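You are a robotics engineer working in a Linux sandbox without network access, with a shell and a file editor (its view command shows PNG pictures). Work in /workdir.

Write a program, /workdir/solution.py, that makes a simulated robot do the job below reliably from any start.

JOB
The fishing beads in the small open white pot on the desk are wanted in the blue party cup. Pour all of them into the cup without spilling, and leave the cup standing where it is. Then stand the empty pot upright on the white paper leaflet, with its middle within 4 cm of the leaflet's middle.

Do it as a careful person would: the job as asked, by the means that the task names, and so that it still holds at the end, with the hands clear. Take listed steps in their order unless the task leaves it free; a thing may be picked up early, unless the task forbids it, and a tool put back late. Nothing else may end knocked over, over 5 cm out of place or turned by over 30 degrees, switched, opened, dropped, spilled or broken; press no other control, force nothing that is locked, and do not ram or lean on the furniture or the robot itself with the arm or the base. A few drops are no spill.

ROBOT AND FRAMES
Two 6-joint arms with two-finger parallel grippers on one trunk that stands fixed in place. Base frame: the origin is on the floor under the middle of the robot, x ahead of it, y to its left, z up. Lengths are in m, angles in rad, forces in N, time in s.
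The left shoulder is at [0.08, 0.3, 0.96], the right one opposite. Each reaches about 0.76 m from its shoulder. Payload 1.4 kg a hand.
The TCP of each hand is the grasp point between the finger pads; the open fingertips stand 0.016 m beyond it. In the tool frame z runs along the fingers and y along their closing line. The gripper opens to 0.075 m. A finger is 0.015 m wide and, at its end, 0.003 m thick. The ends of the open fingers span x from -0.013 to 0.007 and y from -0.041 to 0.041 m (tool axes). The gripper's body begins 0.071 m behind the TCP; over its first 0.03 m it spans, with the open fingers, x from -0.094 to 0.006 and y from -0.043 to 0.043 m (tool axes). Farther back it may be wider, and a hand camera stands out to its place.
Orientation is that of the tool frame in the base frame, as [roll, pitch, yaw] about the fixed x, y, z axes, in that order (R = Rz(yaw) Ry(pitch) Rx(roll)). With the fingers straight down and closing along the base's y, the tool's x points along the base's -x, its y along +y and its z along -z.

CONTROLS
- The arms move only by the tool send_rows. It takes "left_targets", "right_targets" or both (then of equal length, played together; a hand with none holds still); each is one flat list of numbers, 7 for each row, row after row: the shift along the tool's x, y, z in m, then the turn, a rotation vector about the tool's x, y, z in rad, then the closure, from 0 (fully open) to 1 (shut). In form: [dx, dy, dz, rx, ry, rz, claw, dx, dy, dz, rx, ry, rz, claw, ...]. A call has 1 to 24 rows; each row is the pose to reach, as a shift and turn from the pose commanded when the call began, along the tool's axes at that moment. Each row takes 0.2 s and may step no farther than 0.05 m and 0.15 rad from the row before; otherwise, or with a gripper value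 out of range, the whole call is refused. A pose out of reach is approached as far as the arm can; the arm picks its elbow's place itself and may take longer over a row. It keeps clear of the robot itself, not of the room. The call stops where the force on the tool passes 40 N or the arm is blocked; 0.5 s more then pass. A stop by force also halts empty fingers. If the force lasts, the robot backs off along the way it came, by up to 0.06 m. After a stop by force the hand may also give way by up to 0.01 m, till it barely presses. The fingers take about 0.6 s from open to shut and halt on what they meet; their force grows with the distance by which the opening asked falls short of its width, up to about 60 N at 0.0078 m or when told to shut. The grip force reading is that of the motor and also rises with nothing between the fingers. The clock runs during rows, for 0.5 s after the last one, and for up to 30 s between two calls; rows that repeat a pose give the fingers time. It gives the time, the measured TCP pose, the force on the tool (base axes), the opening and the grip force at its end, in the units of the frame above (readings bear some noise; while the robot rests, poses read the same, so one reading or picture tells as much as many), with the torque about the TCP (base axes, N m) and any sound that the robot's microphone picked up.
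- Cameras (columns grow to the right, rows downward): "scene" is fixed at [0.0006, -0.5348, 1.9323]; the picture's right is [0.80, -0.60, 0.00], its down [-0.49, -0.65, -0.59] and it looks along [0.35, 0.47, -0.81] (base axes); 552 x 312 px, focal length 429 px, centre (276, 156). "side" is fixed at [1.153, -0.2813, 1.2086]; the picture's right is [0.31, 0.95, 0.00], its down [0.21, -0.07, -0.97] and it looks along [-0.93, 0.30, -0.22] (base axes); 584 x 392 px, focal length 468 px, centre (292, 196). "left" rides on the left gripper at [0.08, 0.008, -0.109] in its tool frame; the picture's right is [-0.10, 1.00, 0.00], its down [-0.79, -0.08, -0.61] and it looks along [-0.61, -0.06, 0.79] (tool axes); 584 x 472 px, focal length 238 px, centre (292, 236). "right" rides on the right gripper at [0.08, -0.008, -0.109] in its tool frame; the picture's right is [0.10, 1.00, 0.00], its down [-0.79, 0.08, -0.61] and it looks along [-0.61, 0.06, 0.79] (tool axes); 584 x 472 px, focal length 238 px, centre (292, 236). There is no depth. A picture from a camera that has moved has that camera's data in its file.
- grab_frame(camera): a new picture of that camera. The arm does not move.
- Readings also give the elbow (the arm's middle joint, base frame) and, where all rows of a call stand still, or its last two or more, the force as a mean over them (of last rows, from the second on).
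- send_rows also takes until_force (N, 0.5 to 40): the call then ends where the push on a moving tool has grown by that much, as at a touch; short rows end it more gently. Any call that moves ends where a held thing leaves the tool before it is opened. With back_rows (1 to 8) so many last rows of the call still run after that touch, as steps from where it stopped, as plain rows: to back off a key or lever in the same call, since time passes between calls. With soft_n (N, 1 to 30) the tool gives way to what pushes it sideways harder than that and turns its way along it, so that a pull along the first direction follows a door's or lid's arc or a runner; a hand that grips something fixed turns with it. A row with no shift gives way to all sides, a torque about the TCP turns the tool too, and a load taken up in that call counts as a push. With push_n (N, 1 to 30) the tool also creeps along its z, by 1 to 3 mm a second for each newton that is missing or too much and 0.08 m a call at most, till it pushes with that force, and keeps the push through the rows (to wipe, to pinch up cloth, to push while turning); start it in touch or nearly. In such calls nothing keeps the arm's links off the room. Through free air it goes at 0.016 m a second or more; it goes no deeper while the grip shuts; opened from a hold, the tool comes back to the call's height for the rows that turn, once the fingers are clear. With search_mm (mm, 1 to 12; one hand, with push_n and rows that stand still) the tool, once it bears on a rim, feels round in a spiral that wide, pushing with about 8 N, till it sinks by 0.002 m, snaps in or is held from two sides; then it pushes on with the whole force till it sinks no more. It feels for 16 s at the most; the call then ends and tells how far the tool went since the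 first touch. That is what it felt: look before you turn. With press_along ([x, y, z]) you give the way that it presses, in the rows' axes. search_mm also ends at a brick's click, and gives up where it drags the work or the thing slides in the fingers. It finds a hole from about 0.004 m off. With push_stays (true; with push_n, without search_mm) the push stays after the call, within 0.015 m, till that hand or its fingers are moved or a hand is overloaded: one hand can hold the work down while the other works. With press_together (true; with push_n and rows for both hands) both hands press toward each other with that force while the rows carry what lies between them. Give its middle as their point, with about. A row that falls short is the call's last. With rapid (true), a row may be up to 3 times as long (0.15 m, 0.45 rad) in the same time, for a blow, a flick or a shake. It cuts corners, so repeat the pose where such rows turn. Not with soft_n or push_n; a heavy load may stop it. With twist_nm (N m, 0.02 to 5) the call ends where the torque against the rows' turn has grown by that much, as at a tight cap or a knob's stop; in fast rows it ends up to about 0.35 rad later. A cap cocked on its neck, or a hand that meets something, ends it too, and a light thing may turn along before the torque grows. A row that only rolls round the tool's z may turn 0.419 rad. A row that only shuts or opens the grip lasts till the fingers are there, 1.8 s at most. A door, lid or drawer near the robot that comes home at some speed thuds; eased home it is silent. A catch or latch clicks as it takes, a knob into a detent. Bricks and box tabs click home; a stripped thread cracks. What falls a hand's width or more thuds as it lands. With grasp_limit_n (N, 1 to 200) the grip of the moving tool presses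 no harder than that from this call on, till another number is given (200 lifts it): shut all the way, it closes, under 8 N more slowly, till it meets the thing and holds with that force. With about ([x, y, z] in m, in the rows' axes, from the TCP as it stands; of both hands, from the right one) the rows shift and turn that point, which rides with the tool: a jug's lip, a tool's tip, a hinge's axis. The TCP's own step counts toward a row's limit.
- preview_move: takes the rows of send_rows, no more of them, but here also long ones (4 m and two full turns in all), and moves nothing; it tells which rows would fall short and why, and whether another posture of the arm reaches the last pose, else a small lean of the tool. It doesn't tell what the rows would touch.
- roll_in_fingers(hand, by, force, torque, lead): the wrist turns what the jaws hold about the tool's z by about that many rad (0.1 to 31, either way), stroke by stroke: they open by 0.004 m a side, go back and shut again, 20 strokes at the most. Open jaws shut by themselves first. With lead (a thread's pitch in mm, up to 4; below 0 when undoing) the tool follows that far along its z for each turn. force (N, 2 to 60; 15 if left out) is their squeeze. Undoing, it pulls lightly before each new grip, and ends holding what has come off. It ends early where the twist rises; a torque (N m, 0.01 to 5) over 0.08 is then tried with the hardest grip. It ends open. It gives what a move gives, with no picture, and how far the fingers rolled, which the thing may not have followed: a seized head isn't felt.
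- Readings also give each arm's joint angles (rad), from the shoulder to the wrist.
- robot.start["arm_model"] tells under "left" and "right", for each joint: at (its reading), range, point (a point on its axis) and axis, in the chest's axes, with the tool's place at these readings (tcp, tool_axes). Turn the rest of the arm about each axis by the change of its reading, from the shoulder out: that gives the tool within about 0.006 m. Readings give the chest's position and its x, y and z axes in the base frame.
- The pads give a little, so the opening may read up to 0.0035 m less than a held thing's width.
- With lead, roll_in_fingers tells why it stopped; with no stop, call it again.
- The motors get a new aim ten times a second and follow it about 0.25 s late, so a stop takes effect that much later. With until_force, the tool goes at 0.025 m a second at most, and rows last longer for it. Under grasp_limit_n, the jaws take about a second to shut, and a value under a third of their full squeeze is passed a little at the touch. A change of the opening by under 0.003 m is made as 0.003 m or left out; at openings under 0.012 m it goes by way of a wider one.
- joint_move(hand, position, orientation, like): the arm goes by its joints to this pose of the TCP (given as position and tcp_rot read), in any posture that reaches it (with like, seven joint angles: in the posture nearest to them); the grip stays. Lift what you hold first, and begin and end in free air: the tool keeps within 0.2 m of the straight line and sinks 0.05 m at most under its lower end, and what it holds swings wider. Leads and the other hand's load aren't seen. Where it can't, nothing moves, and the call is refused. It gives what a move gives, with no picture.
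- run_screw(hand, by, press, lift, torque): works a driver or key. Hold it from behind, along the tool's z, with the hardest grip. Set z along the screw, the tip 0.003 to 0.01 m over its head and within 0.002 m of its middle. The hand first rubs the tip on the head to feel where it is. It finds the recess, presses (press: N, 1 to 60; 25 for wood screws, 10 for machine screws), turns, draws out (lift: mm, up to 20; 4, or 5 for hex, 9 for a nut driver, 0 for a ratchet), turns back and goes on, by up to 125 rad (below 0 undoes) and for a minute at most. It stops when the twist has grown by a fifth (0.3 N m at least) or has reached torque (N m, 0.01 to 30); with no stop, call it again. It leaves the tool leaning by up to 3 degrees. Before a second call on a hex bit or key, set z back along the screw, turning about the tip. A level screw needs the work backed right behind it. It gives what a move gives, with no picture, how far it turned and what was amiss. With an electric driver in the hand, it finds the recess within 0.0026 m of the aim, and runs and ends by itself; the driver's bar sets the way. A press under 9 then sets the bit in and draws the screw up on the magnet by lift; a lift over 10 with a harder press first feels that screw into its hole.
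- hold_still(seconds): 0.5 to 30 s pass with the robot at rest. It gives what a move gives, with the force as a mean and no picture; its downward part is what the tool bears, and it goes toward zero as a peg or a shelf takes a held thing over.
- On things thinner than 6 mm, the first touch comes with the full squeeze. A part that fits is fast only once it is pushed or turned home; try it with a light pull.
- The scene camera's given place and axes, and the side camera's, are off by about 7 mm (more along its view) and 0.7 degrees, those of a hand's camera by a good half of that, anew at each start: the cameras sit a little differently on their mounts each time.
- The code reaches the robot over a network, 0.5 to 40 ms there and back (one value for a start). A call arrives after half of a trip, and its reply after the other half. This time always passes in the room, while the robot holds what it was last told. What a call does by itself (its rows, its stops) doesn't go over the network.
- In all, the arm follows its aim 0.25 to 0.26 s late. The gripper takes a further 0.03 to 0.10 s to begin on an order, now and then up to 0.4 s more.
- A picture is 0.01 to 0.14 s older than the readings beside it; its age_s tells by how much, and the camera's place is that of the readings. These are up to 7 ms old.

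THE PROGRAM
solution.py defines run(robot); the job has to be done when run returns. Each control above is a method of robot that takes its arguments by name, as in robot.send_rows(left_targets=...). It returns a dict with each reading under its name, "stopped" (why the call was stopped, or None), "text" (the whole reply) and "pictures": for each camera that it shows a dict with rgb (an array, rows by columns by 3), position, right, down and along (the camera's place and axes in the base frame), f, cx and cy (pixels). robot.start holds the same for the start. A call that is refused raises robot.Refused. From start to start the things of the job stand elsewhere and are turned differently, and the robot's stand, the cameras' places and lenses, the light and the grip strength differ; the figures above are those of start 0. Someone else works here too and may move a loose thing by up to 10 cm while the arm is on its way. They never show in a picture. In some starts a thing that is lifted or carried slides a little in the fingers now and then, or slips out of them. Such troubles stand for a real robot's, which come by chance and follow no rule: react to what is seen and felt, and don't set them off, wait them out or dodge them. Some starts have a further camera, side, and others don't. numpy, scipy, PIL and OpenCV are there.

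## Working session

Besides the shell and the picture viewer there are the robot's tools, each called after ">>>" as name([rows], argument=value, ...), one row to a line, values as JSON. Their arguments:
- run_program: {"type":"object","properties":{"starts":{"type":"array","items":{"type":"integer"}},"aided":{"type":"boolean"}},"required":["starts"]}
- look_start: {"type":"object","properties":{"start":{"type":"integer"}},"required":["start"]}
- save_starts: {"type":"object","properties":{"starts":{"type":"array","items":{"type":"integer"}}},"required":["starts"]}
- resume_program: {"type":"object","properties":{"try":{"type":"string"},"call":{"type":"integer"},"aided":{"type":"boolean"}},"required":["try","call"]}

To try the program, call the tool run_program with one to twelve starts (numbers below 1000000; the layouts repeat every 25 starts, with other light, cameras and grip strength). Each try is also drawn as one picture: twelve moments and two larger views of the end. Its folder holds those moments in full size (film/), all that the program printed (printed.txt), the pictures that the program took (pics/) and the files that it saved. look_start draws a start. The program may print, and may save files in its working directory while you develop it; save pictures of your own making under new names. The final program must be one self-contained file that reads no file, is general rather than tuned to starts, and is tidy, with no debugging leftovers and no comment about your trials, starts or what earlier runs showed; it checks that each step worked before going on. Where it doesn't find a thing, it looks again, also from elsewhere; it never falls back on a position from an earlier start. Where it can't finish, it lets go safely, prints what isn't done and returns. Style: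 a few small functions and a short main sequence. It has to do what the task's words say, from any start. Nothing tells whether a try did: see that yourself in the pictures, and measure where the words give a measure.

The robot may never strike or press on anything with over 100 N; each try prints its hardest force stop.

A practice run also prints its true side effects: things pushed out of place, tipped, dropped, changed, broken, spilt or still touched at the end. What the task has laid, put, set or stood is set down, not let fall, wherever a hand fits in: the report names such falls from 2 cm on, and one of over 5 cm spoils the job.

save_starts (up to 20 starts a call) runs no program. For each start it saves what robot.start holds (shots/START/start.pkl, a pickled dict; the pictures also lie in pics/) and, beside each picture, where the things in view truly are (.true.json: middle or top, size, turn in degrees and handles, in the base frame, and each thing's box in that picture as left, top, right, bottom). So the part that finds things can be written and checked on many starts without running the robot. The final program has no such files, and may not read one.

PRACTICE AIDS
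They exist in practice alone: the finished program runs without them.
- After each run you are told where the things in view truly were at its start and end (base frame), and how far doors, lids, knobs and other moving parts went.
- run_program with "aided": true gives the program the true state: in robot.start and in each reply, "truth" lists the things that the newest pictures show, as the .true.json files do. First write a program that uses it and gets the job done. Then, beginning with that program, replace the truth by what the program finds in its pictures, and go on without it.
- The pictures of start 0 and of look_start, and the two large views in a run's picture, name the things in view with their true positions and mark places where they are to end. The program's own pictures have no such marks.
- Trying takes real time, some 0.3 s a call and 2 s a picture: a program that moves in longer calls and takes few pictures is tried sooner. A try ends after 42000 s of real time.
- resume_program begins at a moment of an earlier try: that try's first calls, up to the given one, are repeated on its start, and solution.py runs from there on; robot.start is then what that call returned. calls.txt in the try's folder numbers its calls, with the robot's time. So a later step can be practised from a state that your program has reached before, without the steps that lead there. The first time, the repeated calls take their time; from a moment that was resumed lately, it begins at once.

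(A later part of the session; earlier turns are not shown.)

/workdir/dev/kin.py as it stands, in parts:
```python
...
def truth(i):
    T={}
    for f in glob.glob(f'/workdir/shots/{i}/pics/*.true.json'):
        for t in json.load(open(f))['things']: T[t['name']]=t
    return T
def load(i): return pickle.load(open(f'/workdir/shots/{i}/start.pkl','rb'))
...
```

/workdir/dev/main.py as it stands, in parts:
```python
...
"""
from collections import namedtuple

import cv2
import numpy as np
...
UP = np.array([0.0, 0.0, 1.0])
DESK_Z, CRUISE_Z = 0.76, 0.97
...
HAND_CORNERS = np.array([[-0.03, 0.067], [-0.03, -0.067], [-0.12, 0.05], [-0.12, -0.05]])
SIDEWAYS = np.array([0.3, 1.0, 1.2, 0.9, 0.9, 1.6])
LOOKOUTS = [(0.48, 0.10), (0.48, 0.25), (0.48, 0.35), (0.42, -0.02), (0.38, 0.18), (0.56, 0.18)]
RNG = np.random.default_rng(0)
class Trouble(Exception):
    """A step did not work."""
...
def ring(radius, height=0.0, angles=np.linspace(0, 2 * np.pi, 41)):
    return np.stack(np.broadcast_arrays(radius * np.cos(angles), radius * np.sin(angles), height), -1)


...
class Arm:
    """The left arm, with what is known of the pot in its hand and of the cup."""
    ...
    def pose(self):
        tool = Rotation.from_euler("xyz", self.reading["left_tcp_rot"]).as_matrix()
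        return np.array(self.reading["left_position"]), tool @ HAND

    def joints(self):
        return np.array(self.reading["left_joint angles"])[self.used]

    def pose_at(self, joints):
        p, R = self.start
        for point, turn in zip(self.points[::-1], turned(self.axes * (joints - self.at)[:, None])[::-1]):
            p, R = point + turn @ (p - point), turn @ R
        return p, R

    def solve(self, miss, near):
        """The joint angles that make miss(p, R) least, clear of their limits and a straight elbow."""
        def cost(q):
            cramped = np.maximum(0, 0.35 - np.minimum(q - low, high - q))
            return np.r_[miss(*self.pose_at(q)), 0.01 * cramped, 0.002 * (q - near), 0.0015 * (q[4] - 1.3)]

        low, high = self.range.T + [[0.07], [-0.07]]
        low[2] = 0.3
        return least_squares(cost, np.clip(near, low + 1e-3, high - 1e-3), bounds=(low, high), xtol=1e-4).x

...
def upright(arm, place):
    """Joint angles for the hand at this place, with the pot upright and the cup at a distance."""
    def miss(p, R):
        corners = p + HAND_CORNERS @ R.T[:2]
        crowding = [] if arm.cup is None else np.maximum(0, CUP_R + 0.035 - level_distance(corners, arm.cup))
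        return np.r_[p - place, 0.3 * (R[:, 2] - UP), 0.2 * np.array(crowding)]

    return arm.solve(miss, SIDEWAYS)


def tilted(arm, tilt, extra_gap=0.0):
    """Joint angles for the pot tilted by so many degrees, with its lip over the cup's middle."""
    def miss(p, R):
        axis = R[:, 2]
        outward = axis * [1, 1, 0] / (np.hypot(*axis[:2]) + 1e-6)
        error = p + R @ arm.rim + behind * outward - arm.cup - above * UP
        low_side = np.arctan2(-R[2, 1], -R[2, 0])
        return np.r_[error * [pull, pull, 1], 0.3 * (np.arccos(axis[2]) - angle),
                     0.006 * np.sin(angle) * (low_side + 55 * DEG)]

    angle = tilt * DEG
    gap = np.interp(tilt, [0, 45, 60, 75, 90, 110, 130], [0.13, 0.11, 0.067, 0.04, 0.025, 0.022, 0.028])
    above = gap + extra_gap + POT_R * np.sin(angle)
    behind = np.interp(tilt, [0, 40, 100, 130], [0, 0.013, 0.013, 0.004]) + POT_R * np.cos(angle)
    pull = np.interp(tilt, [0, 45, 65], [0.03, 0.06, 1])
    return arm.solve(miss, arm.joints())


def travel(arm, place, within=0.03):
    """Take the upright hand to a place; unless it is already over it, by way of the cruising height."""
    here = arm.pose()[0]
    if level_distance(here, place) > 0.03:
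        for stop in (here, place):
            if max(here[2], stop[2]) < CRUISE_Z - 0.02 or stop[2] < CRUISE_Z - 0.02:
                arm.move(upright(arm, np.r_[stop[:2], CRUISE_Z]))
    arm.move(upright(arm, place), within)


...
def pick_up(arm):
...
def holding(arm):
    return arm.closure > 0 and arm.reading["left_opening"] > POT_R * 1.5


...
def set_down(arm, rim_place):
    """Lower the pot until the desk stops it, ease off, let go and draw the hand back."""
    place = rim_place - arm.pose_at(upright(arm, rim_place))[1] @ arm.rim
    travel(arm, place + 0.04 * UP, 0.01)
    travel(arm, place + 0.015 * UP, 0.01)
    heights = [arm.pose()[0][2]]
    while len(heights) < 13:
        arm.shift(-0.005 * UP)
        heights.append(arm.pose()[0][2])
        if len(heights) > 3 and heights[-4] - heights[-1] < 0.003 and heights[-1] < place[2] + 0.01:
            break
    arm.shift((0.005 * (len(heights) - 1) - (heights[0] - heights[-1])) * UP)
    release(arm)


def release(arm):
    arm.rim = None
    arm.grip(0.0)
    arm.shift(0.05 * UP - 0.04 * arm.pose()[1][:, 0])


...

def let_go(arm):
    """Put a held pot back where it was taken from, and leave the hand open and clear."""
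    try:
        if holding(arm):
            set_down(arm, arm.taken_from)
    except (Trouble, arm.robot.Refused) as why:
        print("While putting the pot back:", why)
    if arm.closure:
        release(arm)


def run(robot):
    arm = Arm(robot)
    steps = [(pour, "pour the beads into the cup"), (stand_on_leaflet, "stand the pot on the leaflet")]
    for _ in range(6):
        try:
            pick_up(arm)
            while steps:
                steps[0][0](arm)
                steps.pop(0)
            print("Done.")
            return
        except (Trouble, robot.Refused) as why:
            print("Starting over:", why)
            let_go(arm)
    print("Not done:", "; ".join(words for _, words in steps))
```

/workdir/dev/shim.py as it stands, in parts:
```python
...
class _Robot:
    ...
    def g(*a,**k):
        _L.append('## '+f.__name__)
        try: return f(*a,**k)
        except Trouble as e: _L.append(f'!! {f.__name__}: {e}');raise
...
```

```bash
cd /workdir/runs; cut -c1-170 008_start100/log.txt | head -150
```

```text
## pick_up
  send21 t5 at[396 301 966] e[1 0 -3] r[1 0 -1] tau1 q[-43 27 184 114 89 140] F[4 3 1] o75  
  send12 t8 at[481 105 979] e[1 5 9] r[0 -1 1] tau1 q[13 62 128 116 87 167] F[-6 1 -1] o75  
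    true pot[439 21 790]0 cup[585 7 822]0 leaflet[541 152 761]0
    pic1 fit cup [580 -2 886] q0.72 err[-5 -9 5]
    true pot[439 21 790]0 cup[585 7 822]0 leaflet[541 152 761]0
    pic2 fit pot [434 16 835] q0.70 err[-5 -5 15]
## close_in
  send3 t10 at[432 13 977] e[-2 -3 7] r[-1 0 0] tau1 q[35 63 128 113 87 171] F[4 1 2] o75  
  send2 t12 at[436 14 934] e[1 -2 -1] r[0 0 0] tau0 q[35 68 138 101 87 170] F[0 -1 1] o75  
    true pot[439 21 790]0 cup[585 7 822]0 leaflet[541 152 761]0
    pic3 fit pot [436 18 825] q0.78 err[-3 -3 5]
  send4 t13 at[434 17 864] e[-2 -1 -1] r[0 0 0] tau0 q[34 77 151 79 87 170] F[-1 -1 2] o75  
    true pot[439 21 790]0 cup[585 7 822]0 leaflet[541 152 761]0
    pic4 fit pot [437 20 823] q0.76 err[-2 -1 3]
  send2 t14 at[438 19 830] e[1 0 1] r[0 0 -1] tau0 q[34 85 152 71 87 168] F[-1 -1 1] o75  
    true pot[439 21 790]0 cup[585 7 822]0 leaflet[541 152 761]0
    pic5 fit pot [438 20 822] q0.65 err[-1 -1 2]
  send2 t16 at[438 20 796] e[0 0 0] r[0 0 0] tau0 q[34 91 156 59 88 170] F[1 0 0] o75  
    true pot[439 21 790]0 cup[585 7 822]0 leaflet[541 152 761]0
    pic6 fit pot [439 21 822] q0.77 err[0 0 2]
  send1 t18 at[437 22 793] e[-1 2 -3] r[0 1 0] tau0 q[33 91 156 59 88 170] F[-4 1 1] o53  
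  send2 t19 at[435 23 818] e[-3 2 -13] r[1 1 0] tau1 q[33 85 155 67 88 170] F[0 0 -2] o54  
    true pot[433 22 798]2 cup[585 7 822]0 leaflet[541 152 761]0
    pic7 fit pot [1 -3 27] q0.75 
  send7 t22 at[437 22 966] e[-1 2 -4] r[0 0 0] tau0 q[33 63 132 110 88 171] F[1 -2 -2] o53  
    true pot[435 21 937]1 cup[585 7 822]0 leaflet[541 152 761]0
    pic8 fit pot [3 -2 2] q0.62 
!! pick_up: the pot has slid in the fingers
## let_go
## set_down
  send6 t24 at[446 22 874] e[4 -2 15] r[0 -2 0] tau2 q[33 74 151 77 88 172] F[2 -2 1] o53  
  send1 t24 at[441 23 860] e[0 0 0] r[0 0 0] tau0 q[33 76 153 75 88 172] F[-1 -1 1] o53  
  send2 t25 at[440 23 832] e[-1 0 -3] r[0 0 0] tau0 q[33 82 156 67 88 172] F[-1 0 2] o53  
  send2 t26 at[440 25 827] e[0 2 0] r[0 0 0] tau1 q[32 83 156 67 88 172] F[-4 0 3] o53  
  send2 t27 at[440 25 823] e[0 0 2] r[0 0 0] tau1 q[32 84 156 66 88 172] F[-5 0 1] o53  
  send2 t28 at[441 24 820] e[1 -1 1] r[0 0 0] tau0 q[33 85 156 65 88 172] F[0 1 1] o53  
  send2 t29 at[441 24 818] e[0 0 3] r[0 0 0] tau0 q[32 86 156 64 88 172] F[-1 0 2] o53  
  send2 t30 at[442 22 818] e[1 -1 5] r[-1 0 0] tau1 q[32 86 156 63 86 172] F[-4 0 5] o53  
  send2 t31 at[442 21 818] e[0 -1 5] r[-1 0 0] tau2 q[32 86 156 62 85 172] F[-3 2 5] o53  
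  send3 t32 at[440 20 819] e[-2 -1 -15] r[0 0 0] tau2 q[33 86 156 62 85 172] F[0 0 -3] o53  
  send1 t33 at[440 21 818] e[-1 1 -1] r[0 0 0] tau2 q[33 86 156 64 85 172] F[-1 0 -1] o75  
  send6 t35 at[445 59 862] e[-3 -1 -6] r[1 1 0] tau2 q[24 79 150 87 85 160] F[1 -1 -2] o75  
## pick_up
  send5 t36 at[446 60 968] e[1 1 -2] r[0 0 0] tau0 q[24 61 134 114 87 164] F[7 0 -1] o75  
  send2 t37 at[479 101 982] e[-1 1 12] r[0 -1 0] tau1 q[14 61 129 116 88 168] F[3 0 1] o75  
    true pot[440 18 790]0 cup[585 7 822]0 leaflet[541 152 761]0
    pic9 fit cup [582 1 886] q0.71 err[-3 -6 5]
    true pot[440 18 790]0 cup[585 7 822]0 leaflet[541 152 761]0
    pic10 fit pot [436 17 837] q0.69 err[-4 -1 17]
## close_in
  send3 t40 at[435 17 972] e[-1 0 2] r[0 0 0] tau0 q[34 63 130 112 88 172] F[-7 2 0] o75  
  send2 t41 at[436 16 939] e[0 0 2] r[0 0 0] tau0 q[35 66 137 102 88 171] F[-8 2 0] o75  
    true pot[440 18 790]0 cup[585 7 822]0 leaflet[541 152 761]0
    pic11 fit pot [434 13 825] q0.77 err[-6 -5 5]
  send4 t43 at[437 15 863] e[3 2 -2] r[0 0 0] tau0 q[35 78 148 80 88 168] F[5 -1 1] o75  
    true pot[440 18 790]0 cup[585 7 822]0 leaflet[541 152 761]0
    pic12 fit pot [436 15 824] q0.74 err[-4 -3 4]
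  send2 t44 at[436 15 829] e[0 0 0] r[0 0 0] tau0 q[35 85 152 70 88 169] F[1 1 1] o75  
    true pot[440 18 790]0 cup[585 7 822]0 leaflet[541 152 761]0
    pic13 fit pot [437 15 822] q0.67 err[-3 -3 2]
  send2 t45 at[436 14 796] e[-1 -1 0] r[0 0 0] tau0 q[35 92 155 60 87 170] F[0 1 1] o75  
    true pot[440 18 790]0 cup[585 7 822]0 leaflet[541 152 761]0
    pic14 fit pot [438 16 822] q0.78 err[-2 -2 2]
  send1 t48 at[434 14 795] e[-2 0 -2] r[0 1 0] tau0 q[35 92 155 60 87 170] F[-5 1 2] o54  
  send2 t49 at[431 17 819] e[-6 1 -13] r[0 2 0] tau2 q[35 86 154 69 87 170] F[-2 0 -3] o53  
    true pot[430 21 814]1 cup[585 7 822]0 leaflet[541 152 761]0
    pic15 fit pot [-3 -2 28] q0.74 
  send7 t51 at[435 17 969] e[-2 1 -1] r[0 0 0] tau0 q[35 63 130 111 88 172] F[1 0 -3] o53  
    true pot[433 20 965]0 cup[585 7 822]0 leaflet[541 152 761]0
    pic16 fit pot [-3 -2 28] q0.70 
## pour
  tilt 25
  send8 t53 at[468 30 1001] e[0 0 10] r[0 -2 0] tau23 q[27 80 96 147 72 199] F[-8 0 -2] o54  
  tilt 45
  send7 t56 at[469 9 998] e[1 -2 2] r[0 0 0] tau45 q[27 90 105 145 34 201] F[-1 -1 0] o53  
    true pot[453 11 982]44 cup[585 7 822]0 leaflet[541 152 761]0
    pic17 fit pot [-6 -2 21] q0.77 
    pic17 fit cup [591 3 888] q0.60 err[6 -4 7]
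  tilt 58
  send10 t59 at[516 -8 964] e[-2 1 -2] r[1 1 0] tau55 q[28 124 68 148 11 199] F[-7 0 1] o53  
    true pot[497 -7 948]54 cup[585 7 822]0 leaflet[541 152 761]0
    pic18 fit pot [-6 -2 22] q0.63 
    pic18 fit cup [598 5 893] q0.43 err[13 -2 12]
  tilt 68
  send2 t61 at[514 -3 941] e[-2 -4 0] r[-1 -2 0] tau56 q[27 123 80 139 10 200] F[-11 0 1] o53  
    true pot[494 -4 926]55 cup[585 7 822]0 leaflet[541 152 761]0
    pic19 fit pot [-6 -2 22] q0.62 
    pic19 fit cup None q0.35 
  tilt 50
  send4 t63 at[532 -11 1013] e[7 1 -8] r[0 2 1] tau51 q[28 123 51 143 10 204] F[-6 0 -1] o53  
  tilt 25
  send14 t67 at[595 34 1029] e[-1 3 0] r[-1 2 0] tau23 q[26 95 55 110 104 182] F[11 -2 2] o53  
!! pour: the cup is not where it was
## let_go
## set_down
  send10 t69 at[445 12 966] e[7 2 -4] r[1 -1 1] tau2 q[35 69 121 115 90 169] F[9 -2 0] o53  
  send5 t71 at[437 9 849] e[-1 -1 8] r[0 -1 0] tau1 q[36 92 130 95 87 152] F[5 -1 0] o53  
  send2 t72 at[435 10 815] e[-3 0 0] r[0 0 0] tau0 q[36 100 129 91 87 150] F[-6 2 0] o53  
  send2 t72 at[435 9 810] e[1 0 0] r[0 0 0] tau0 q[36 101 129 89 87 150] F[-2 0 1] o53  
  send2 t73 at[435 9 807] e[0 0 2] r[0 0 0] tau0 q[36 101 129 89 87 150] F[-6 1 2] o53  
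  send2 t74 at[436 8 807] e[1 -1 5] r[0 0 0] tau0 q[36 102 129 88 87 150] F[-5 2 2] o53  
  send2 t75 at[437 6 807] e[1 -1 5] r[-1 0 0] tau1 q[36 102 129 87 85 150] F[-4 2 4] o53  
  send2 t76 at[436 7 807] e[-1 0 -12] r[0 1 0] tau1 q[36 102 129 88 85 150] F[-1 1 0] o53  
  send1 t77 at[435 7 808] e[-1 0 0] r[0 0 0] tau1 q[36 102 129 89 85 149] F[-3 0 1] o75  
  send6 t79 at[447 42 850] e[-4 -2 -7] r[0 1 0] tau2 q[28 99 118 113 86 138] F[0 -1 -2] o75  
## pick_up
  send6 t80 at[446 42 971] e[0 1 1] r[0 -1 0] tau1 q[28 62 131 113 87 167] F[9 -1 0] o75  
  send2 t82 at[480 97 975] e[0 -3 5] r[0 -1 0] tau1 q[14 63 128 115 88 168] F[-2 0 0] o75  
    true pot[438 14 790]0 cup[585 7 822]0 leaflet[541 152 761]0
    pic20 fit cup [581 1 887] q0.72 err[-4 -6 6]
    true pot[438 14 790]0 cup[585 7 822]0 leaflet[541 152 761]0
    pic21 fit pot [434 12 835] q0.69 err[-4 -2 15]
## close_in
  send3 t84 at[434 16 976] e[0 4 6] r[0 0 0] tau0 q[35 63 129 113 87 171] F[2 0 2] o75  
  send2 t85 at[437 12 936] e[3 0 2] r[0 0 0] tau0 q[35 68 135 103 88 170] F[-4 1 0] o75  
    true pot[438 14 790]0 cup[585 7 822]0 leaflet[541 152 761]0
    pic22 fit pot [433 10 826] q0.75 err[-5 -4 6]
  send4 t86 at[436 8 866] e[3 -2 0] r[0 0 0] tau0 q[36 79 145 83 88 168] F[0 -1 3] o75  
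    true pot[438 14 790]0 cup[585 7 822]0 leaflet[541 152 761]0
    pic23 fit pot [435 12 824] q0.77 err[-3 -2 4]
  send2 t88 at[433 10 828] e[-1 -1 -2] r[0 0 -1] tau0 q[36 86 150 72 88 168] F[1 -1 2] o75  
    true pot[438 14 790]0 cup[585 7 822]0 leaflet[541 152 761]0
    pic24 fit pot [436 13 822] q0.66 err[-2 -1 2]
  send2 t89 at[433 14 797] e[-3 0 1] r[0 0 0] tau0 q[35 91 155 60 88 170] F[-1 -1 0] o75  
    true pot[438 14 790]0 cup[585 7 822]0 leaflet[541 152 761]0
    pic25 fit pot [438 14 822] q0.75 err[0 0 2]
  send1 t90 at[436 16 794] e[-1 1 -2] r[0 0 0] tau0 q[35 92 155 59 88 171] F[-6 1 2] o75  
    true pot[438 14 790]0 cup[585 7 822]0 leaflet[541 152 761]0
    pic26 fit pot [438 15 822] q0.76 err[0 1 2]
  send1 t92 at[438 16 793] e[1 0 -1] r[0 0 0] tau0 q[35 92 154 59 88 172] F[2 0 1] o55  
  send2 t93 at[433 18 819] e[-4 3 -13] r[1 2 0] tau2 q[35 86 154 69 88 171] F[3 -2 -3] o55  
    true pot[431 17 815]2 cup[585 7 822]0 leaflet[541 152 761]0
    pic27 fit pot [1 -2 30] q0.77 
  send7 t96 at[437 17 968] e[-1 2 -2] r[0 0 0] tau0 q[34 63 131 110 88 172] F[5 -1 -1] o55  
    true pot[434 16 964]0 cup[585 7 822]0 leaflet[541 152 761]0
    pic28 fit pot [1 -2 29] q0.74 
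## pour
  tilt 25
  send10 t98 at[591 32 1008] e[-4 -1 16] r[-1 -1 -1] tau25 q[28 94 61 108 110 176] F[-8 1 -4] o55  
  tilt 45
  send7 t100 at[629 32 996] e[2 5 -2] r[0 1 1] tau44 q[33 94 63 90 140 166] F[-8 4 -4] o55  
    true pot[626 34 1002]44 cup[585 7 822]0 leaflet[541 152 761]0
    pic29 fit pot [1 -2 30] q0.85 
    pic29 fit cup [582 8 875] q0.66 err[-3 1 -6]
  tilt 58
  send7 t103 at[635 20 957] e[1 -1 0] r[0 0 0] tau58 q[34 99 70 72 140 130] F[-5 2 -1] o55  
    true pot[633 21 964]58 cup[585 7 822]0 leaflet[541 152 761]0
    pic30 fit pot [1 -1 30] q0.88 
    pic30 fit cup [584 9 877] q0.69 err[-1 2 -4]
```

```bash
cd /workdir/runs; cut -c1-150 008_start114/log.txt | sed -n '/## pour/,$p' | grep -v '^  tilt'; python3 - <<'E'
import sys;sys.path.insert(0,'/workdir/dev')
import pickle,glob,numpy as np
np.set_printoptions(precision=2,suppress=True)
Q={}
for d in glob.glob('/workdir/runs/00[67]*'):
    for e in pickle.load(open(d+'/log.pkl','rb')): Q.setdefault(e['tag'],[]).append(e['q'])
for t in('lift','tau45','tau62','tau74','tau86','tau98','tau110','tau125','back'):print(t,np.mean(Q[t],0),np.std(Q[t],0))
E
```

```text
## pour
  send7 t28 at[604 17 1013] e[-8 -3 9] r[-1 0 -1] tau25 q[30 95 62 100 112 189] F[-12 2 -5] o55  
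  send7 t30 at[659 13 1004] e[5 6 -3] r[0 0 1] tau45 q[33 101 57 76 137 179] F[12 -4 2] o55  
  send1 t31 at[655 7 1001] e[1 0 -6] r[0 0 0] tau45 q[34 101 58 76 137 178] F[9 -2 1] o55  
    true pot[658 22 974]41 cup[629 -21 822]0 leaflet[541 81 761]0
    pic10 fit pot [-2 2 26] q0.86 
    pic10 fit cup [639 -36 912] q0.77 err[10 -15 31]
  send6 t34 at[680 -15 1006] e[-2 0 14] r[0 0 0] tau58 q[41 104 57 58 157 172] F[-11 5 -3] o55  
  send1 t35 at[684 -17 989] e[2 -1 -4] r[0 0 0] tau58 q[41 106 61 53 157 172] F[8 -3 2] o55  
    true pot[690 0 961]56 cup[629 -21 822]0 leaflet[541 81 761]0
    pic11 fit pot [-3 2 26] q0.85 
    pic11 fit cup [634 -38 910] q0.62 err[5 -17 29]
  send5 t37 at[677 -18 966] e[0 1 -10] r[0 1 0] tau67 q[44 106 64 52 168 150] F[-8 4 -2] o55  
  send1 t38 at[676 -19 970] e[-1 0 -5] r[0 0 0] tau68 q[44 104 66 50 168 150] F[0 1 -2] o55  
    true pot[683 -2 944]65 cup[629 -21 822]0 leaflet[541 81 761]0
    pic12 fit pot [-3 3 26] q0.85 
    pic12 fit cup [630 -39 910] q0.67 err[1 -18 29]
  send5 t41 at[675 -28 975] e[1 0 9] r[0 -1 0] tau77 q[44 104 68 42 161 125] F[4 -2 0] o55  
  send1 t41 at[673 -29 966] e[0 -1 -1] r[0 0 0] tau76 q[44 105 69 41 160 125] F[0 -1 -1] o55  
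    true pot[682 -13 941]73 cup[629 -21 822]0 leaflet[541 81 761]0
    pic13 fit pot [-3 3 26] q0.87 
    pic13 fit cup [629 -38 909] q0.59 err[0 -17 28]
  send7 t44 at[670 -38 966] e[-2 -4 4] r[0 0 0] tau80 q[43 105 72 33 148 113] F[7 -4 0] o54  
  send7 t46 at[670 -38 964] e[0 0 4] r[0 0 0] tau84 q[40 105 76 24 137 103] F[-4 0 0] o54  
  send6 t48 at[670 -43 961] e[1 0 3] r[0 0 0] tau88 q[40 106 80 15 129 95] F[-6 1 0] o54  
  send5 t49 at[667 -45 955] e[1 0 -3] r[0 0 0] tau92 q[39 107 84 6 121 90] F[-4 0 2] o54  
  send5 t51 at[663 -49 945] e[-1 -2 -14] r[0 1 0] tau95 q[38 107 92 -7 115 86] F[15 -7 -2] o54  
  send1 t52 at[664 -47 956] e[0 1 -3] r[0 0 0] tau96 q[38 105 92 -6 115 86] F[2 -2 -5] o54  
  send5 t53 at[664 -48 963] e[2 0 2] r[0 0 0] tau100 q[38 104 95 -15 112 84] F[13 -5 -1] o54  
  send6 t55 at[659 -49 961] e[1 0 0] r[0 0 0] tau104 q[37 103 103 -28 108 81] F[10 -3 -1] o54  
  send6 t57 at[655 -47 962] e[-1 1 0] r[0 0 0] tau108 q[37 101 112 -41 106 81] F[3 -2 0] o54  
  send6 t58 at[653 -45 964] e[1 1 1] r[0 0 0] tau112 q[37 100 119 -56 106 82] F[0 0 0] o54  
  send5 t60 at[649 -45 966] e[0 0 0] r[0 0 0] tau116 q[37 99 126 -68 108 81] F[5 -1 -1] o54  
  send5 t62 at[647 -42 970] e[1 1 2] r[0 0 0] tau120 q[38 99 132 -80 110 81] F[5 -2 -2] o54  
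  send5 t64 at[643 -42 971] e[0 0 1] r[0 0 0] tau124 q[38 98 138 -92 113 80] F[4 -2 -2] o54  
  send5 t65 at[638 -42 978] e[-1 -1 7] r[-1 0 0] tau129 q[39 99 142 -104 116 79] F[3 -1 -1] o54  
    true pot[662 -35 958]127 cup[629 -21 822]0 leaflet[541 81 761]0
    pic14 fit pot [-2 4 25] q0.72 
  send5 t67 at[647 -38 976] e[-3 2 -13] r[1 0 0] tau115 q[40 90 140 -73 126 86] F[-4 3 -2] o53  
  send8 t69 at[664 -36 986] e[0 0 2] r[0 0 0] tau95 q[42 89 116 -21 142 105] F[-2 1 -3] o53  
  send9 t72 at[672 -26 1011] e[1 0 21] r[-1 -2 0] tau76 q[42 92 85 27 156 136] F[-2 0 -1] o53  
  send9 t74 at[670 -25 1029] e[-2 -4 -2] r[0 0 0] tau50 q[41 100 60 60 148 189] F[-6 2 -1] o53  
  send8 t76 at[603 10 1023] e[3 0 -17] r[1 1 0] tau24 q[31 95 58 102 113 193] F[-9 2 -4] o53  
## stand_on_leaflet
  send16 t80 at[481 249 972] e[1 -1 2] r[-1 0 0] tau1 q[-22 52 148 114 86 158] F[4 2 -2] o53  
    true pot[484 251 963]4 cup[629 -21 822]0 leaflet[541 81 761]0
    pic15 fit pot [-3 2 25] q0.75 
    pic15 fit leaflet [554 92 761] q0.72 err[13 11 0]
## set_down
  send11 t84 at[553 92 982] e[1 3 12] r[-1 -1 0] tau2 q[14 86 87 122 88 183] F[-14 1 -3] o53  
  send5 t86 at[552 90 844] e[0 0 4] r[0 0 0] tau0 q[14 110 96 102 88 167] F[-14 2 0] o53  
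  send2 t87 at[550 90 811] e[-2 0 -4] r[0 1 0] tau1 q[14 118 95 98 88 166] F[-5 0 0] o53  
  send2 t88 at[553 89 811] e[3 -1 4] r[0 -1 0] tau0 q[14 118 94 96 88 166] F[-1 0 1] o53  
  send2 t88 at[553 89 810] e[1 0 5] r[0 0 0] tau0 q[14 118 94 96 87 166] F[1 0 3] o53  
  send2 t89 at[555 88 810] e[1 -1 5] r[0 0 0] tau1 q[14 118 94 95 87 166] F[-5 0 5] o53  
  send2 t90 at[552 88 811] e[-2 0 -13] r[0 1 0] tau0 q[14 118 94 96 87 166] F[-10 0 1] o53  
  send1 t91 at[553 88 811] e[1 0 0] r[0 0 0] tau0 q[14 118 94 96 87 166] F[-2 -1 0] o75  
  send6 t93 at[552 125 848] e[-4 -2 -13] r[0 2 0] tau2 q[7 115 84 118 87 156] F[2 -1 -2] o75  
  send6 t95 at[551 126 973] e[-1 1 3] r[-1 0 -1] tau1 q[7 85 93 123 87 178] F[12 1 2] o75  
  send10 t97 at[481 250 972] e[0 1 2] r[0 0 0] tau0 q[-22 51 148 114 88 160] F[6 2 1] o75  
    true pot[553 97 791]0 cup[629 -21 822]0 leaflet[541 81 761]0
    pic16 fit leaflet [555 95 765] q0.66 err[14 14 4]
    true pot[553 97 791]0 cup[629 -21 822]0 leaflet[541 81 761]0
    pic17 fit pot [559 112 833] q0.63 err[6 15 12]
lift [0.43 0.76 1.13 1.18 0.89 1.73] [0.04 0.12 0.21 0.03 0.01 0.08]
tau45 [0.38 0.98 0.61 0.81 1.39 1.76] [0.05 0.05 0.03 0.11 0.02 0.11]
tau62 [0.43 1.05 0.66 0.58 1.55 1.51] [0.04 0.09 0.06 0.13 0.17 0.25]
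tau74 [0.44 1.06 0.73 0.42 1.48 1.22] [0.05 0.08 0.12 0.06 0.28 0.26]
tau86 [0.42 1.05 0.86 0.17 1.29 0.97] [0.06 0.12 0.22 0.06 0.25 0.16]
tau98 [ 0.4   1.01  1.04 -0.15  1.15  0.85] [0.05 0.17 0.31 0.12 0.13 0.05]
tau110 [ 0.39  0.96  1.28 -0.53  1.13  0.83] [0.05 0.19 0.34 0.15 0.03 0.01]
tau125 [ 0.41  0.93  1.49 -0.97  1.16  0.78] [0.06 0.18 0.3  0.13 0.03 0.03]
back [0.42 0.96 0.73 0.56 1.55 1.72] [0.05 0.17 0.22 0.09 0.06 0.15]
```

```bash
cd /workdir/dev; python3 - <<'E'
s=open('main.py').read()
s=s.replace('''SIDEWAYS = np.array([0.3, 1.0, 1.2, 0.9, 0.9, 1.6])
''','''POSTURES = {0: (0.3, 1.0, 1.2, 0.9, 0.9, 1.6), 45: (0.4, 1.0, 0.6, 0.8, 1.4, 1.75),
            90: (0.4, 1.05, 0.9, 0.1, 1.25, 0.95), 130: (0.4, 0.95, 1.5, -1.1, 1.15, 0.8)}
''')
s=s.replace('''    def solve(self, miss, near):
        """The joint angles that make miss(p, R) least, clear of their limits and a straight elbow."""''','''    def solve(self, miss, tilt):
        """The joint angles that make miss(p, R) least, near the posture that suits the pot's tilt."""''')
s=s.replace('''        low, high = self.range.T + [[0.07], [-0.07]]
        low[2] = 0.3
        return least_squares(cost, np.clip(near, low + 1e-3, high - 1e-3), bounds=(low, high), xtol=1e-4).x''','''        near = np.array([np.interp(tilt, list(POSTURES), angles) for angles in zip(*POSTURES.values())])
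        low, high = self.range.T + [[0.07], [-0.07]]
        low[2] = 0.3
        return least_squares(cost, near, bounds=(low, high), xtol=1e-4).x''')
s=s.replace("arm.solve(miss, SIDEWAYS)","arm.solve(miss, 0)").replace("arm.solve(miss, arm.joints())","arm.solve(miss, tilt)")
open('main.py','w').write(s)
E
cat > f6.py <<'E'
import kin,numpy as np,main as M
np.set_printoptions(precision=2,suppress=True,linewidth=170)
class R: pass
r=R();r.start=kin.load(0);A=M.Arm(r);A.rim=np.array([0,0,.026])
D=np.pi/180
tool=np.array([[x,y,z] for x in(-.094,.006) for y in(-.043,.043) for z in(-.071,-.101)]+[[.008,s*.057,-.059] for s in(-1,1)]+[[x,s*.031,.016] for s in(-1,1) for x in(-.013,.007)]+[[.08+a,.008+b,-.109+c] for a in(-.02,.02) for b in(-.025,.025) for c in(-.02,.015)])
tool=np.r_[tool,(tool[8:10]+tool[[10,12]])/2]
hand=tool@M.HAND
pot=np.concatenate([M.ring(.028,h) for h in(.026,.01,-.005,-.02,-.034)])
def clear(P,cup):
    d=np.linalg.norm((P-cup)[:,:2],axis=1)-.0505;z=P[:,2]-cup[2]
    return np.where(z>0,np.hypot(np.where(d>0,d,np.minimum(d+.004,0)),z),np.abs(d)).min()
for x in(.46,.52,.6,.68,.72,.76):
  for y in(.12,.04,-.08,-.16):
    A.cup=np.array([x,y,.881]);rows=[];qs=[]
    for t in [25,45,58,68,76]+list(range(80,129,4))+[135]:
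        q=M.tilted(A,t);p,Rr=A.pose_at(q);qs.append(q)
        dn=-Rr[2]*[1,1,0];dn/=np.linalg.norm(dn);lip=p+Rr@(A.rim+.028*dn)
        rows.append([t,np.degrees(np.arccos(Rr[2,2]))-t,np.linalg.norm((lip-A.cup)[:2])*1000,(lip[2]-.881)*1000,np.degrees(np.arctan2(dn[1],dn[0])),clear(p+hand@Rr.T,A.cup)*1000,clear(p+pot@Rr.T,A.cup)*1000,(p+hand@Rr.T)[:,0].max()*1000,np.degrees(np.arctan2(Rr[1,2],Rr[0,2]))])
    a=np.array(rows);qs=np.array(qs)
    print(x,y,'r%.2f'%np.hypot(x-.06,y-.3),'tilterr %.1f'%np.abs(a[:,1]).max(),'lip',a[[0,1,2,4,8,13,17],2].round(),'delta',a[[1,4,8,13,17],4].round(),'clear %d %d'%(a[:,5].min(),a[:,6].min()),'xmax %d'%a[:,7].max(),'az',a[[1,4,8,13,17],8].round(),'dq %.2f %.2f'%(np.abs(np.diff(qs[:5],axis=0)).max(),np.abs(np.diff(qs[4:-1],axis=0)).max()))
E
python3 f6.py
```

```text
0.46 0.12 r0.44 tilterr 0.9 lip [13. 19. 13. 13. 13.  9.  5.] delta [-49. -53. -53. -52. -27.] clear 19 25 xmax 589 az [-172.  154.  145.  152.  129.] dq 0.31 0.20
0.46 0.04 r0.48 tilterr 0.1 lip [11. 18. 13. 13. 13.  9.  5.] delta [-50. -53. -53. -52. -31.] clear 19 25 xmax 592 az [-176.  149.  139.  146.  124.] dq 0.32 0.18
0.46 -0.08 r0.55 tilterr 0.0 lip [ 7. 15. 13. 13. 13.  9.  5.] delta [-54. -53. -53. -53. -40.] clear 17 25 xmax 583 az [-174.  148.  137.  141.  127.] dq 0.33 0.15
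0.46 -0.16 r0.61 tilterr 0.0 lip [33. 11. 13. 13. 13.  9.  5.] delta [-61. -54. -53. -54. -48.] clear 16 25 xmax 574 az [-174.  153.  140.  141.  135.] dq 0.31 0.14
0.52 0.12 r0.49 tilterr 0.1 lip [10. 17. 13. 13. 13.  9.  5.] delta [-51. -53. -53. -52. -33.] clear 19 25 xmax 630 az [-161.  163.  152.  160.  139.] dq 0.33 0.17
0.52 0.04 r0.53 tilterr 0.0 lip [ 8. 16. 13. 13. 13.  9.  5.] delta [-52. -53. -53. -53. -37.] clear 18 25 xmax 633 az [-164.  159.  148.  154.  137.] dq 0.32 0.16
0.52 -0.08 r0.60 tilterr 0.0 lip [26. 13. 13. 13. 13.  9.  5.] delta [-58. -54. -53. -54. -46.] clear 17 25 xmax 626 az [-162.  160.  148.  149.  141.] dq 0.34 0.14
0.52 -0.16 r0.65 tilterr 0.0 lip [58. 18. 13. 13. 13.  9.  5.] delta [-69. -56. -54. -54. -53.] clear 16 25 xmax 613 az [-173.  168.  153.  150.  150.] dq 0.29 0.13
0.6 0.12 r0.57 tilterr 0.0 lip [11. 14. 13. 13. 13.  9.  5.] delta [-54. -53. -53. -53. -42.] clear 18 25 xmax 685 az [-144.  177.  165.  170.  158.] dq 0.35 0.15
0.6 0.04 r0.60 tilterr 0.0 lip [27. 12. 13. 13. 13.  9.  5.] delta [-58. -54. -53. -53. -46.] clear 17 25 xmax 686 az [-149.  175.  163.  165.  157.] dq 0.33 0.14
0.6 -0.08 r0.66 tilterr 0.0 lip [64. 22. 13. 13. 13.  9.  5.] delta [-71. -57. -54. -54. -54.] clear 16 25 xmax 681 az [-163. -179.  166.  162.  163.] dq 0.28 0.13
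0.6 -0.16 r0.71 tilterr 0.0 lip [95. 46. 13. 13. 13.  9.  5.] delta [-77. -66. -58. -56. -55.] clear 15 25 xmax 680 az [-168. -166.  176.  165.  164.] dq 0.30 0.11
0.68 0.12 r0.65 tilterr 0.0 lip [54. 16. 13. 13. 13.  9.  5.] delta [-68. -55. -54. -54. -52.] clear 16 25 xmax 756 az [-144. -163. -178. -180.  179.] dq 0.28 0.13
0.68 0.04 r0.67 tilterr 0.0 lip [71. 27. 13. 13. 13.  9.  5.] delta [-72. -58. -55. -54. -55.] clear 16 25 xmax 755 az [-151. -162. -178.  177.  178.] dq 0.25 0.12
0.68 -0.08 r0.73 tilterr 0.1 lip [110.  56.  12.  13.  13.   9.   5.] delta [-80. -73. -62. -56. -55.] clear 14 25 xmax 754 az [-159. -151. -165.  179.  176.] dq 0.34 0.11
0.68 -0.16 r0.77 tilterr 1.6 lip [153.  90.  33.  14.  13.   8.   4.] delta [-83. -97. -86. -70. -52.] clear 0 26 xmax 733 az [-164. -149. -150. -160. -176.] dq 0.33 0.10
0.72 0.12 r0.68 tilterr 0.0 lip [79. 33. 13. 13. 13.  9.  5.] delta [-74. -60. -55. -55. -55.] clear 16 25 xmax 789 az [-143. -150. -167. -173. -173.] dq 0.25 0.12
0.72 0.04 r0.71 tilterr 0.0 lip [95. 46. 13. 13. 13.  9.  5.] delta [-77. -66. -58. -55. -55.] clear 15 25 xmax 789 az [-149. -147. -165. -175. -176.] dq 0.30 0.11
0.72 -0.08 r0.76 tilterr 1.2 lip [143.  81.  25.  12.  13.   9.   5.] delta [-83. -94. -82. -66. -55.] clear 0 25 xmax 776 az [-157. -142. -145. -158. -175.] dq 0.33 0.10
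0.72 -0.16 r0.80 tilterr 2.7 lip [185. 121.  62.  42.  38.  33.  27.] delta [-84. -97. -86. -71. -51.] clear 13 25 xmax 745 az [-164. -147. -149. -158. -174.] dq 0.33 0.11
0.76 0.12 r0.72 tilterr 0.0 lip [106.  54.  13.  13.  13.   9.   5.] delta [-79. -71. -61. -56. -55.] clear 15 25 xmax 822 az [-142. -135. -150. -164. -167.] dq 0.34 0.11
0.76 0.04 r0.75 tilterr 0.7 lip [129.  68.  14.  13.  13.   9.   5.] delta [-82. -83. -71. -58. -55.] clear 7 25 xmax 818 az [-147. -136. -143. -163. -169.] dq 0.32 0.10
0.76 -0.08 r0.80 tilterr 2.4 lip [177. 114.  55.  34.  31.  25.  19.] delta [-84. -97. -86. -71. -51.] clear 11 26 xmax 784 az [-157. -140. -142. -152. -168.] dq 0.33 0.11
0.76 -0.16 r0.84 tilterr 3.8 lip [217. 153.  92.  74.  71.  66.  60.] delta [-85. -97. -87. -71. -51.] clear 25 27 xmax 754 az [-163. -145. -147. -156. -173.] dq 0.35 0.12
```

```bash
cd /workdir/dev; cat >> f6.py <<'E'
A.cup=np.array([.62,-.02,.881])
for t in [25,45,58,68,76]+list(range(80,129,8))+[135]:
    p,Rr=A.pose_at(M.tilted(A,t));P=p+hand@Rr.T
    c=[clear(x[None],A.cup) for x in P]
    print(t,'hand %d'%(min(c)*1000),tool[np.argmin(c)]*1000,'pot %d'%(clear(p+pot@Rr.T,A.cup)*1000),'lowest z %.3f'%P[:,2].min())
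E
python3 f6.py | tail -13; python3 - <<'E'
import sys;sys.path.insert(0,'/workdir/dev')
import kin,numpy as np
for i in range(25):
    T=kin.truth(i);g=lambda n:np.array(T[n]['centre'][:2]) if n in T else np.array([np.nan]*2)
    l=g('reel leaflet');print(i,l,(g('bead pot')-l).round(3),(g('blue party cup')-l).round(3),'r %.2f %.2f %.2f'%tuple(np.linalg.norm(g(n)-[.06,.3]) for n in('bead pot','blue party cup','reel leaflet')))
E
```

```text
25 hand 75 [-13.  31.  16.] pot 64 lowest z 0.957
45 hand 76 [-13.  31.  16.] pot 67 lowest z 0.957
58 hand 49 [-13.  31.  16.] pot 43 lowest z 0.930
68 hand 34 [ 7. 31. 16.] pot 35 lowest z 0.915
76 hand 24 [ 7. 31. 16.] pot 28 lowest z 0.906
80 hand 22 [ 7. 31. 16.] pot 28 lowest z 0.904
88 hand 19 [ 7. 31. 16.] pot 26 lowest z 0.901
96 hand 21 [ 7. 31. 16.] pot 27 lowest z 0.885
104 hand 20 [  8.  57. -59.] pot 30 lowest z 0.869
112 hand 17 [  8.  57. -59.] pot 35 lowest z 0.855
120 hand 16 [  8.  57. -59.] pot 41 lowest z 0.842
128 hand 18 [  8.  57. -59.] pot 43 lowest z 0.829
135 hand 20 [100.  33. -94.] pot 42 lowest z 0.819
0 [0.541 0.152] [-0.102 -0.131] [ 0.044 -0.145] r 0.47 0.60 0.50
1 [0.576 0.046] [-0.112 -0.108] [ 0.07  -0.108] r 0.54 0.69 0.58
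2 [0.506 0.117] [-0.095 -0.136] [ 0.111 -0.121] r 0.47 0.63 0.48
3 [0.506 0.117] [-0.122 -0.113] [ 0.012 -0.171] r 0.44 0.58 0.48
4 [0.541 0.081] [-0.101 -0.138] [ 0.074 -0.123] r 0.52 0.65 0.53
5 [0.612 0.081] [-0.113 -0.109] [ 0.028 -0.159] r 0.55 0.69 0.59
6 [0.576 0.117] [-0.131 -0.109] [ 0.089 -0.103] r 0.48 0.67 0.55
7 [0.541 0.081] [-0.122 -0.112] [ 0.072 -0.118] r 0.49 0.65 0.53
8 [0.541 0.152] [-0.073 -0.135] [ 0.071 -0.114] r 0.50 0.61 0.50
9 [0.541 0.081] [-0.108 -0.129] [ 0.062 -0.11 ] r 0.51 0.63 0.53
10 [0.506 0.117] [-0.107 -0.127] [ 0.019 -0.158] r 0.46 0.58 0.48
11 [0.541 0.081] [-0.144 -0.083] [ 0.052 -0.143] r 0.45 0.64 0.53
12 [0.576 0.117] [-0.085 -0.12 ] [ 0.108 -0.114] r 0.53 0.69 0.55
13 [0.506 0.117] [-0.125 -0.108] [ 0.077 -0.113] r 0.43 0.60 0.48
14 [0.541 0.081] [-0.086 -0.131] [ 0.088 -0.102] r 0.53 0.65 0.53
15 [0.541 0.081] [-0.129 -0.104] [ 0.088 -0.102] r 0.48 0.65 0.53
16 [0.541 0.081] [-0.139 -0.085] [ 0.1   -0.112] r 0.46 0.67 0.53
17 [0.576 0.117] [-0.101 -0.12 ] [ 0.033 -0.15 ] r 0.51 0.64 0.55
18 [0.541 0.152] [-0.087 -0.134] [ 0.049 -0.145] r 0.48 0.61 0.50
19 [0.541 0.081] [-0.096 -0.114] [ 0.044 -0.128] r 0.51 0.63 0.53
20 [0.541 0.081] [-0.088 -0.136] [ 0.078 -0.102] r 0.53 0.64 0.53
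21 [0.506 0.117] [-0.084 -0.123] [ 0.041 -0.143] r 0.47 0.59 0.48
22 [0.576 0.046] [-0.149 -0.084] [ 0.089 -0.103] r 0.50 0.70 0.58
23 [0.541 0.081] [-0.112 -0.106] [ 0.047 -0.15 ] r 0.49 0.64 0.53
24 [0.506 0.117] [-0.114 -0.103] [ 0.065 -0.122] r 0.44 0.60 0.48
```

```bash
cd /workdir/dev; python3 - <<'E'
s=open('main.py').read()
s=s.replace("from collections import namedtuple\n","from collections import namedtuple\nfrom contextlib import suppress\n")
s=s.replace("[0, 45, 60, 75, 90, 110, 130], [0.13, 0.11, 0.067, 0.04, 0.025, 0.022, 0.028]","[0, 45, 60, 75, 90], [0.13, 0.11, 0.067, 0.042, 0.03]")
s=s.replace("""    return arm.solve(miss, tilt)
""","""    joints = arm.solve(miss, tilt)
    if tilt > 75 and not extra_gap and np.linalg.norm(miss(*arm.pose_at(joints))[:3]) > 0.012:
        raise Trouble("the cup is out of reach")
    return joints
""")
s=s.replace("if max(here[2], stop[2]) < CRUISE_Z - 0.02 or stop[2] < CRUISE_Z - 0.02:","if stop[2] < CRUISE_Z - 0.02:")
s=s.replace("""    travel(arm, place + 0.04 * UP, 0.01)
    travel(arm, place + 0.015 * UP, 0.01)
""","""    for height in (0.05, 0.025):
        travel(arm, place + height * UP, 0.01)
""").replace("while len(heights) < 13:","while len(heights) < 15:").replace("heights[-1] < place[2] + 0.01:","heights[-1] < place[2] + 0.018:")
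a=s.index("def let_go(arm):")
s=s[:a]+'''def let_go(arm):
    """Put a held pot back where it was taken from, and raise the open hand."""
    if holding(arm):
        set_down(arm, arm.taken_from)
    elif arm.closure:
        release(arm)
    travel(arm, np.r_[arm.pose()[0][:2], CRUISE_Z])


def run(robot):
    arm = Arm(robot)
    steps = [(pour, "pour the beads into the cup"), (stand_on_leaflet, "stand the pot on the leaflet")]
    for _ in range(6):
        try:
            let_go(arm)
            pick_up(arm)
            while steps:
                steps[0][0](arm)
                steps.pop(0)
            print("Done.")
            return
        except (Trouble, robot.Refused) as why:
            print("Starting over:", why)
    with suppress(Trouble, robot.Refused):
        let_go(arm)
    print("Not done:", "; ".join(words for _, words in steps))
'''
open('main.py','w').write(s)
E
cat main.py shim.py > ../solution.py; python3 -c "import ast;ast.parse(open('/workdir/solution.py').read())"
```

```text
(no output)
```

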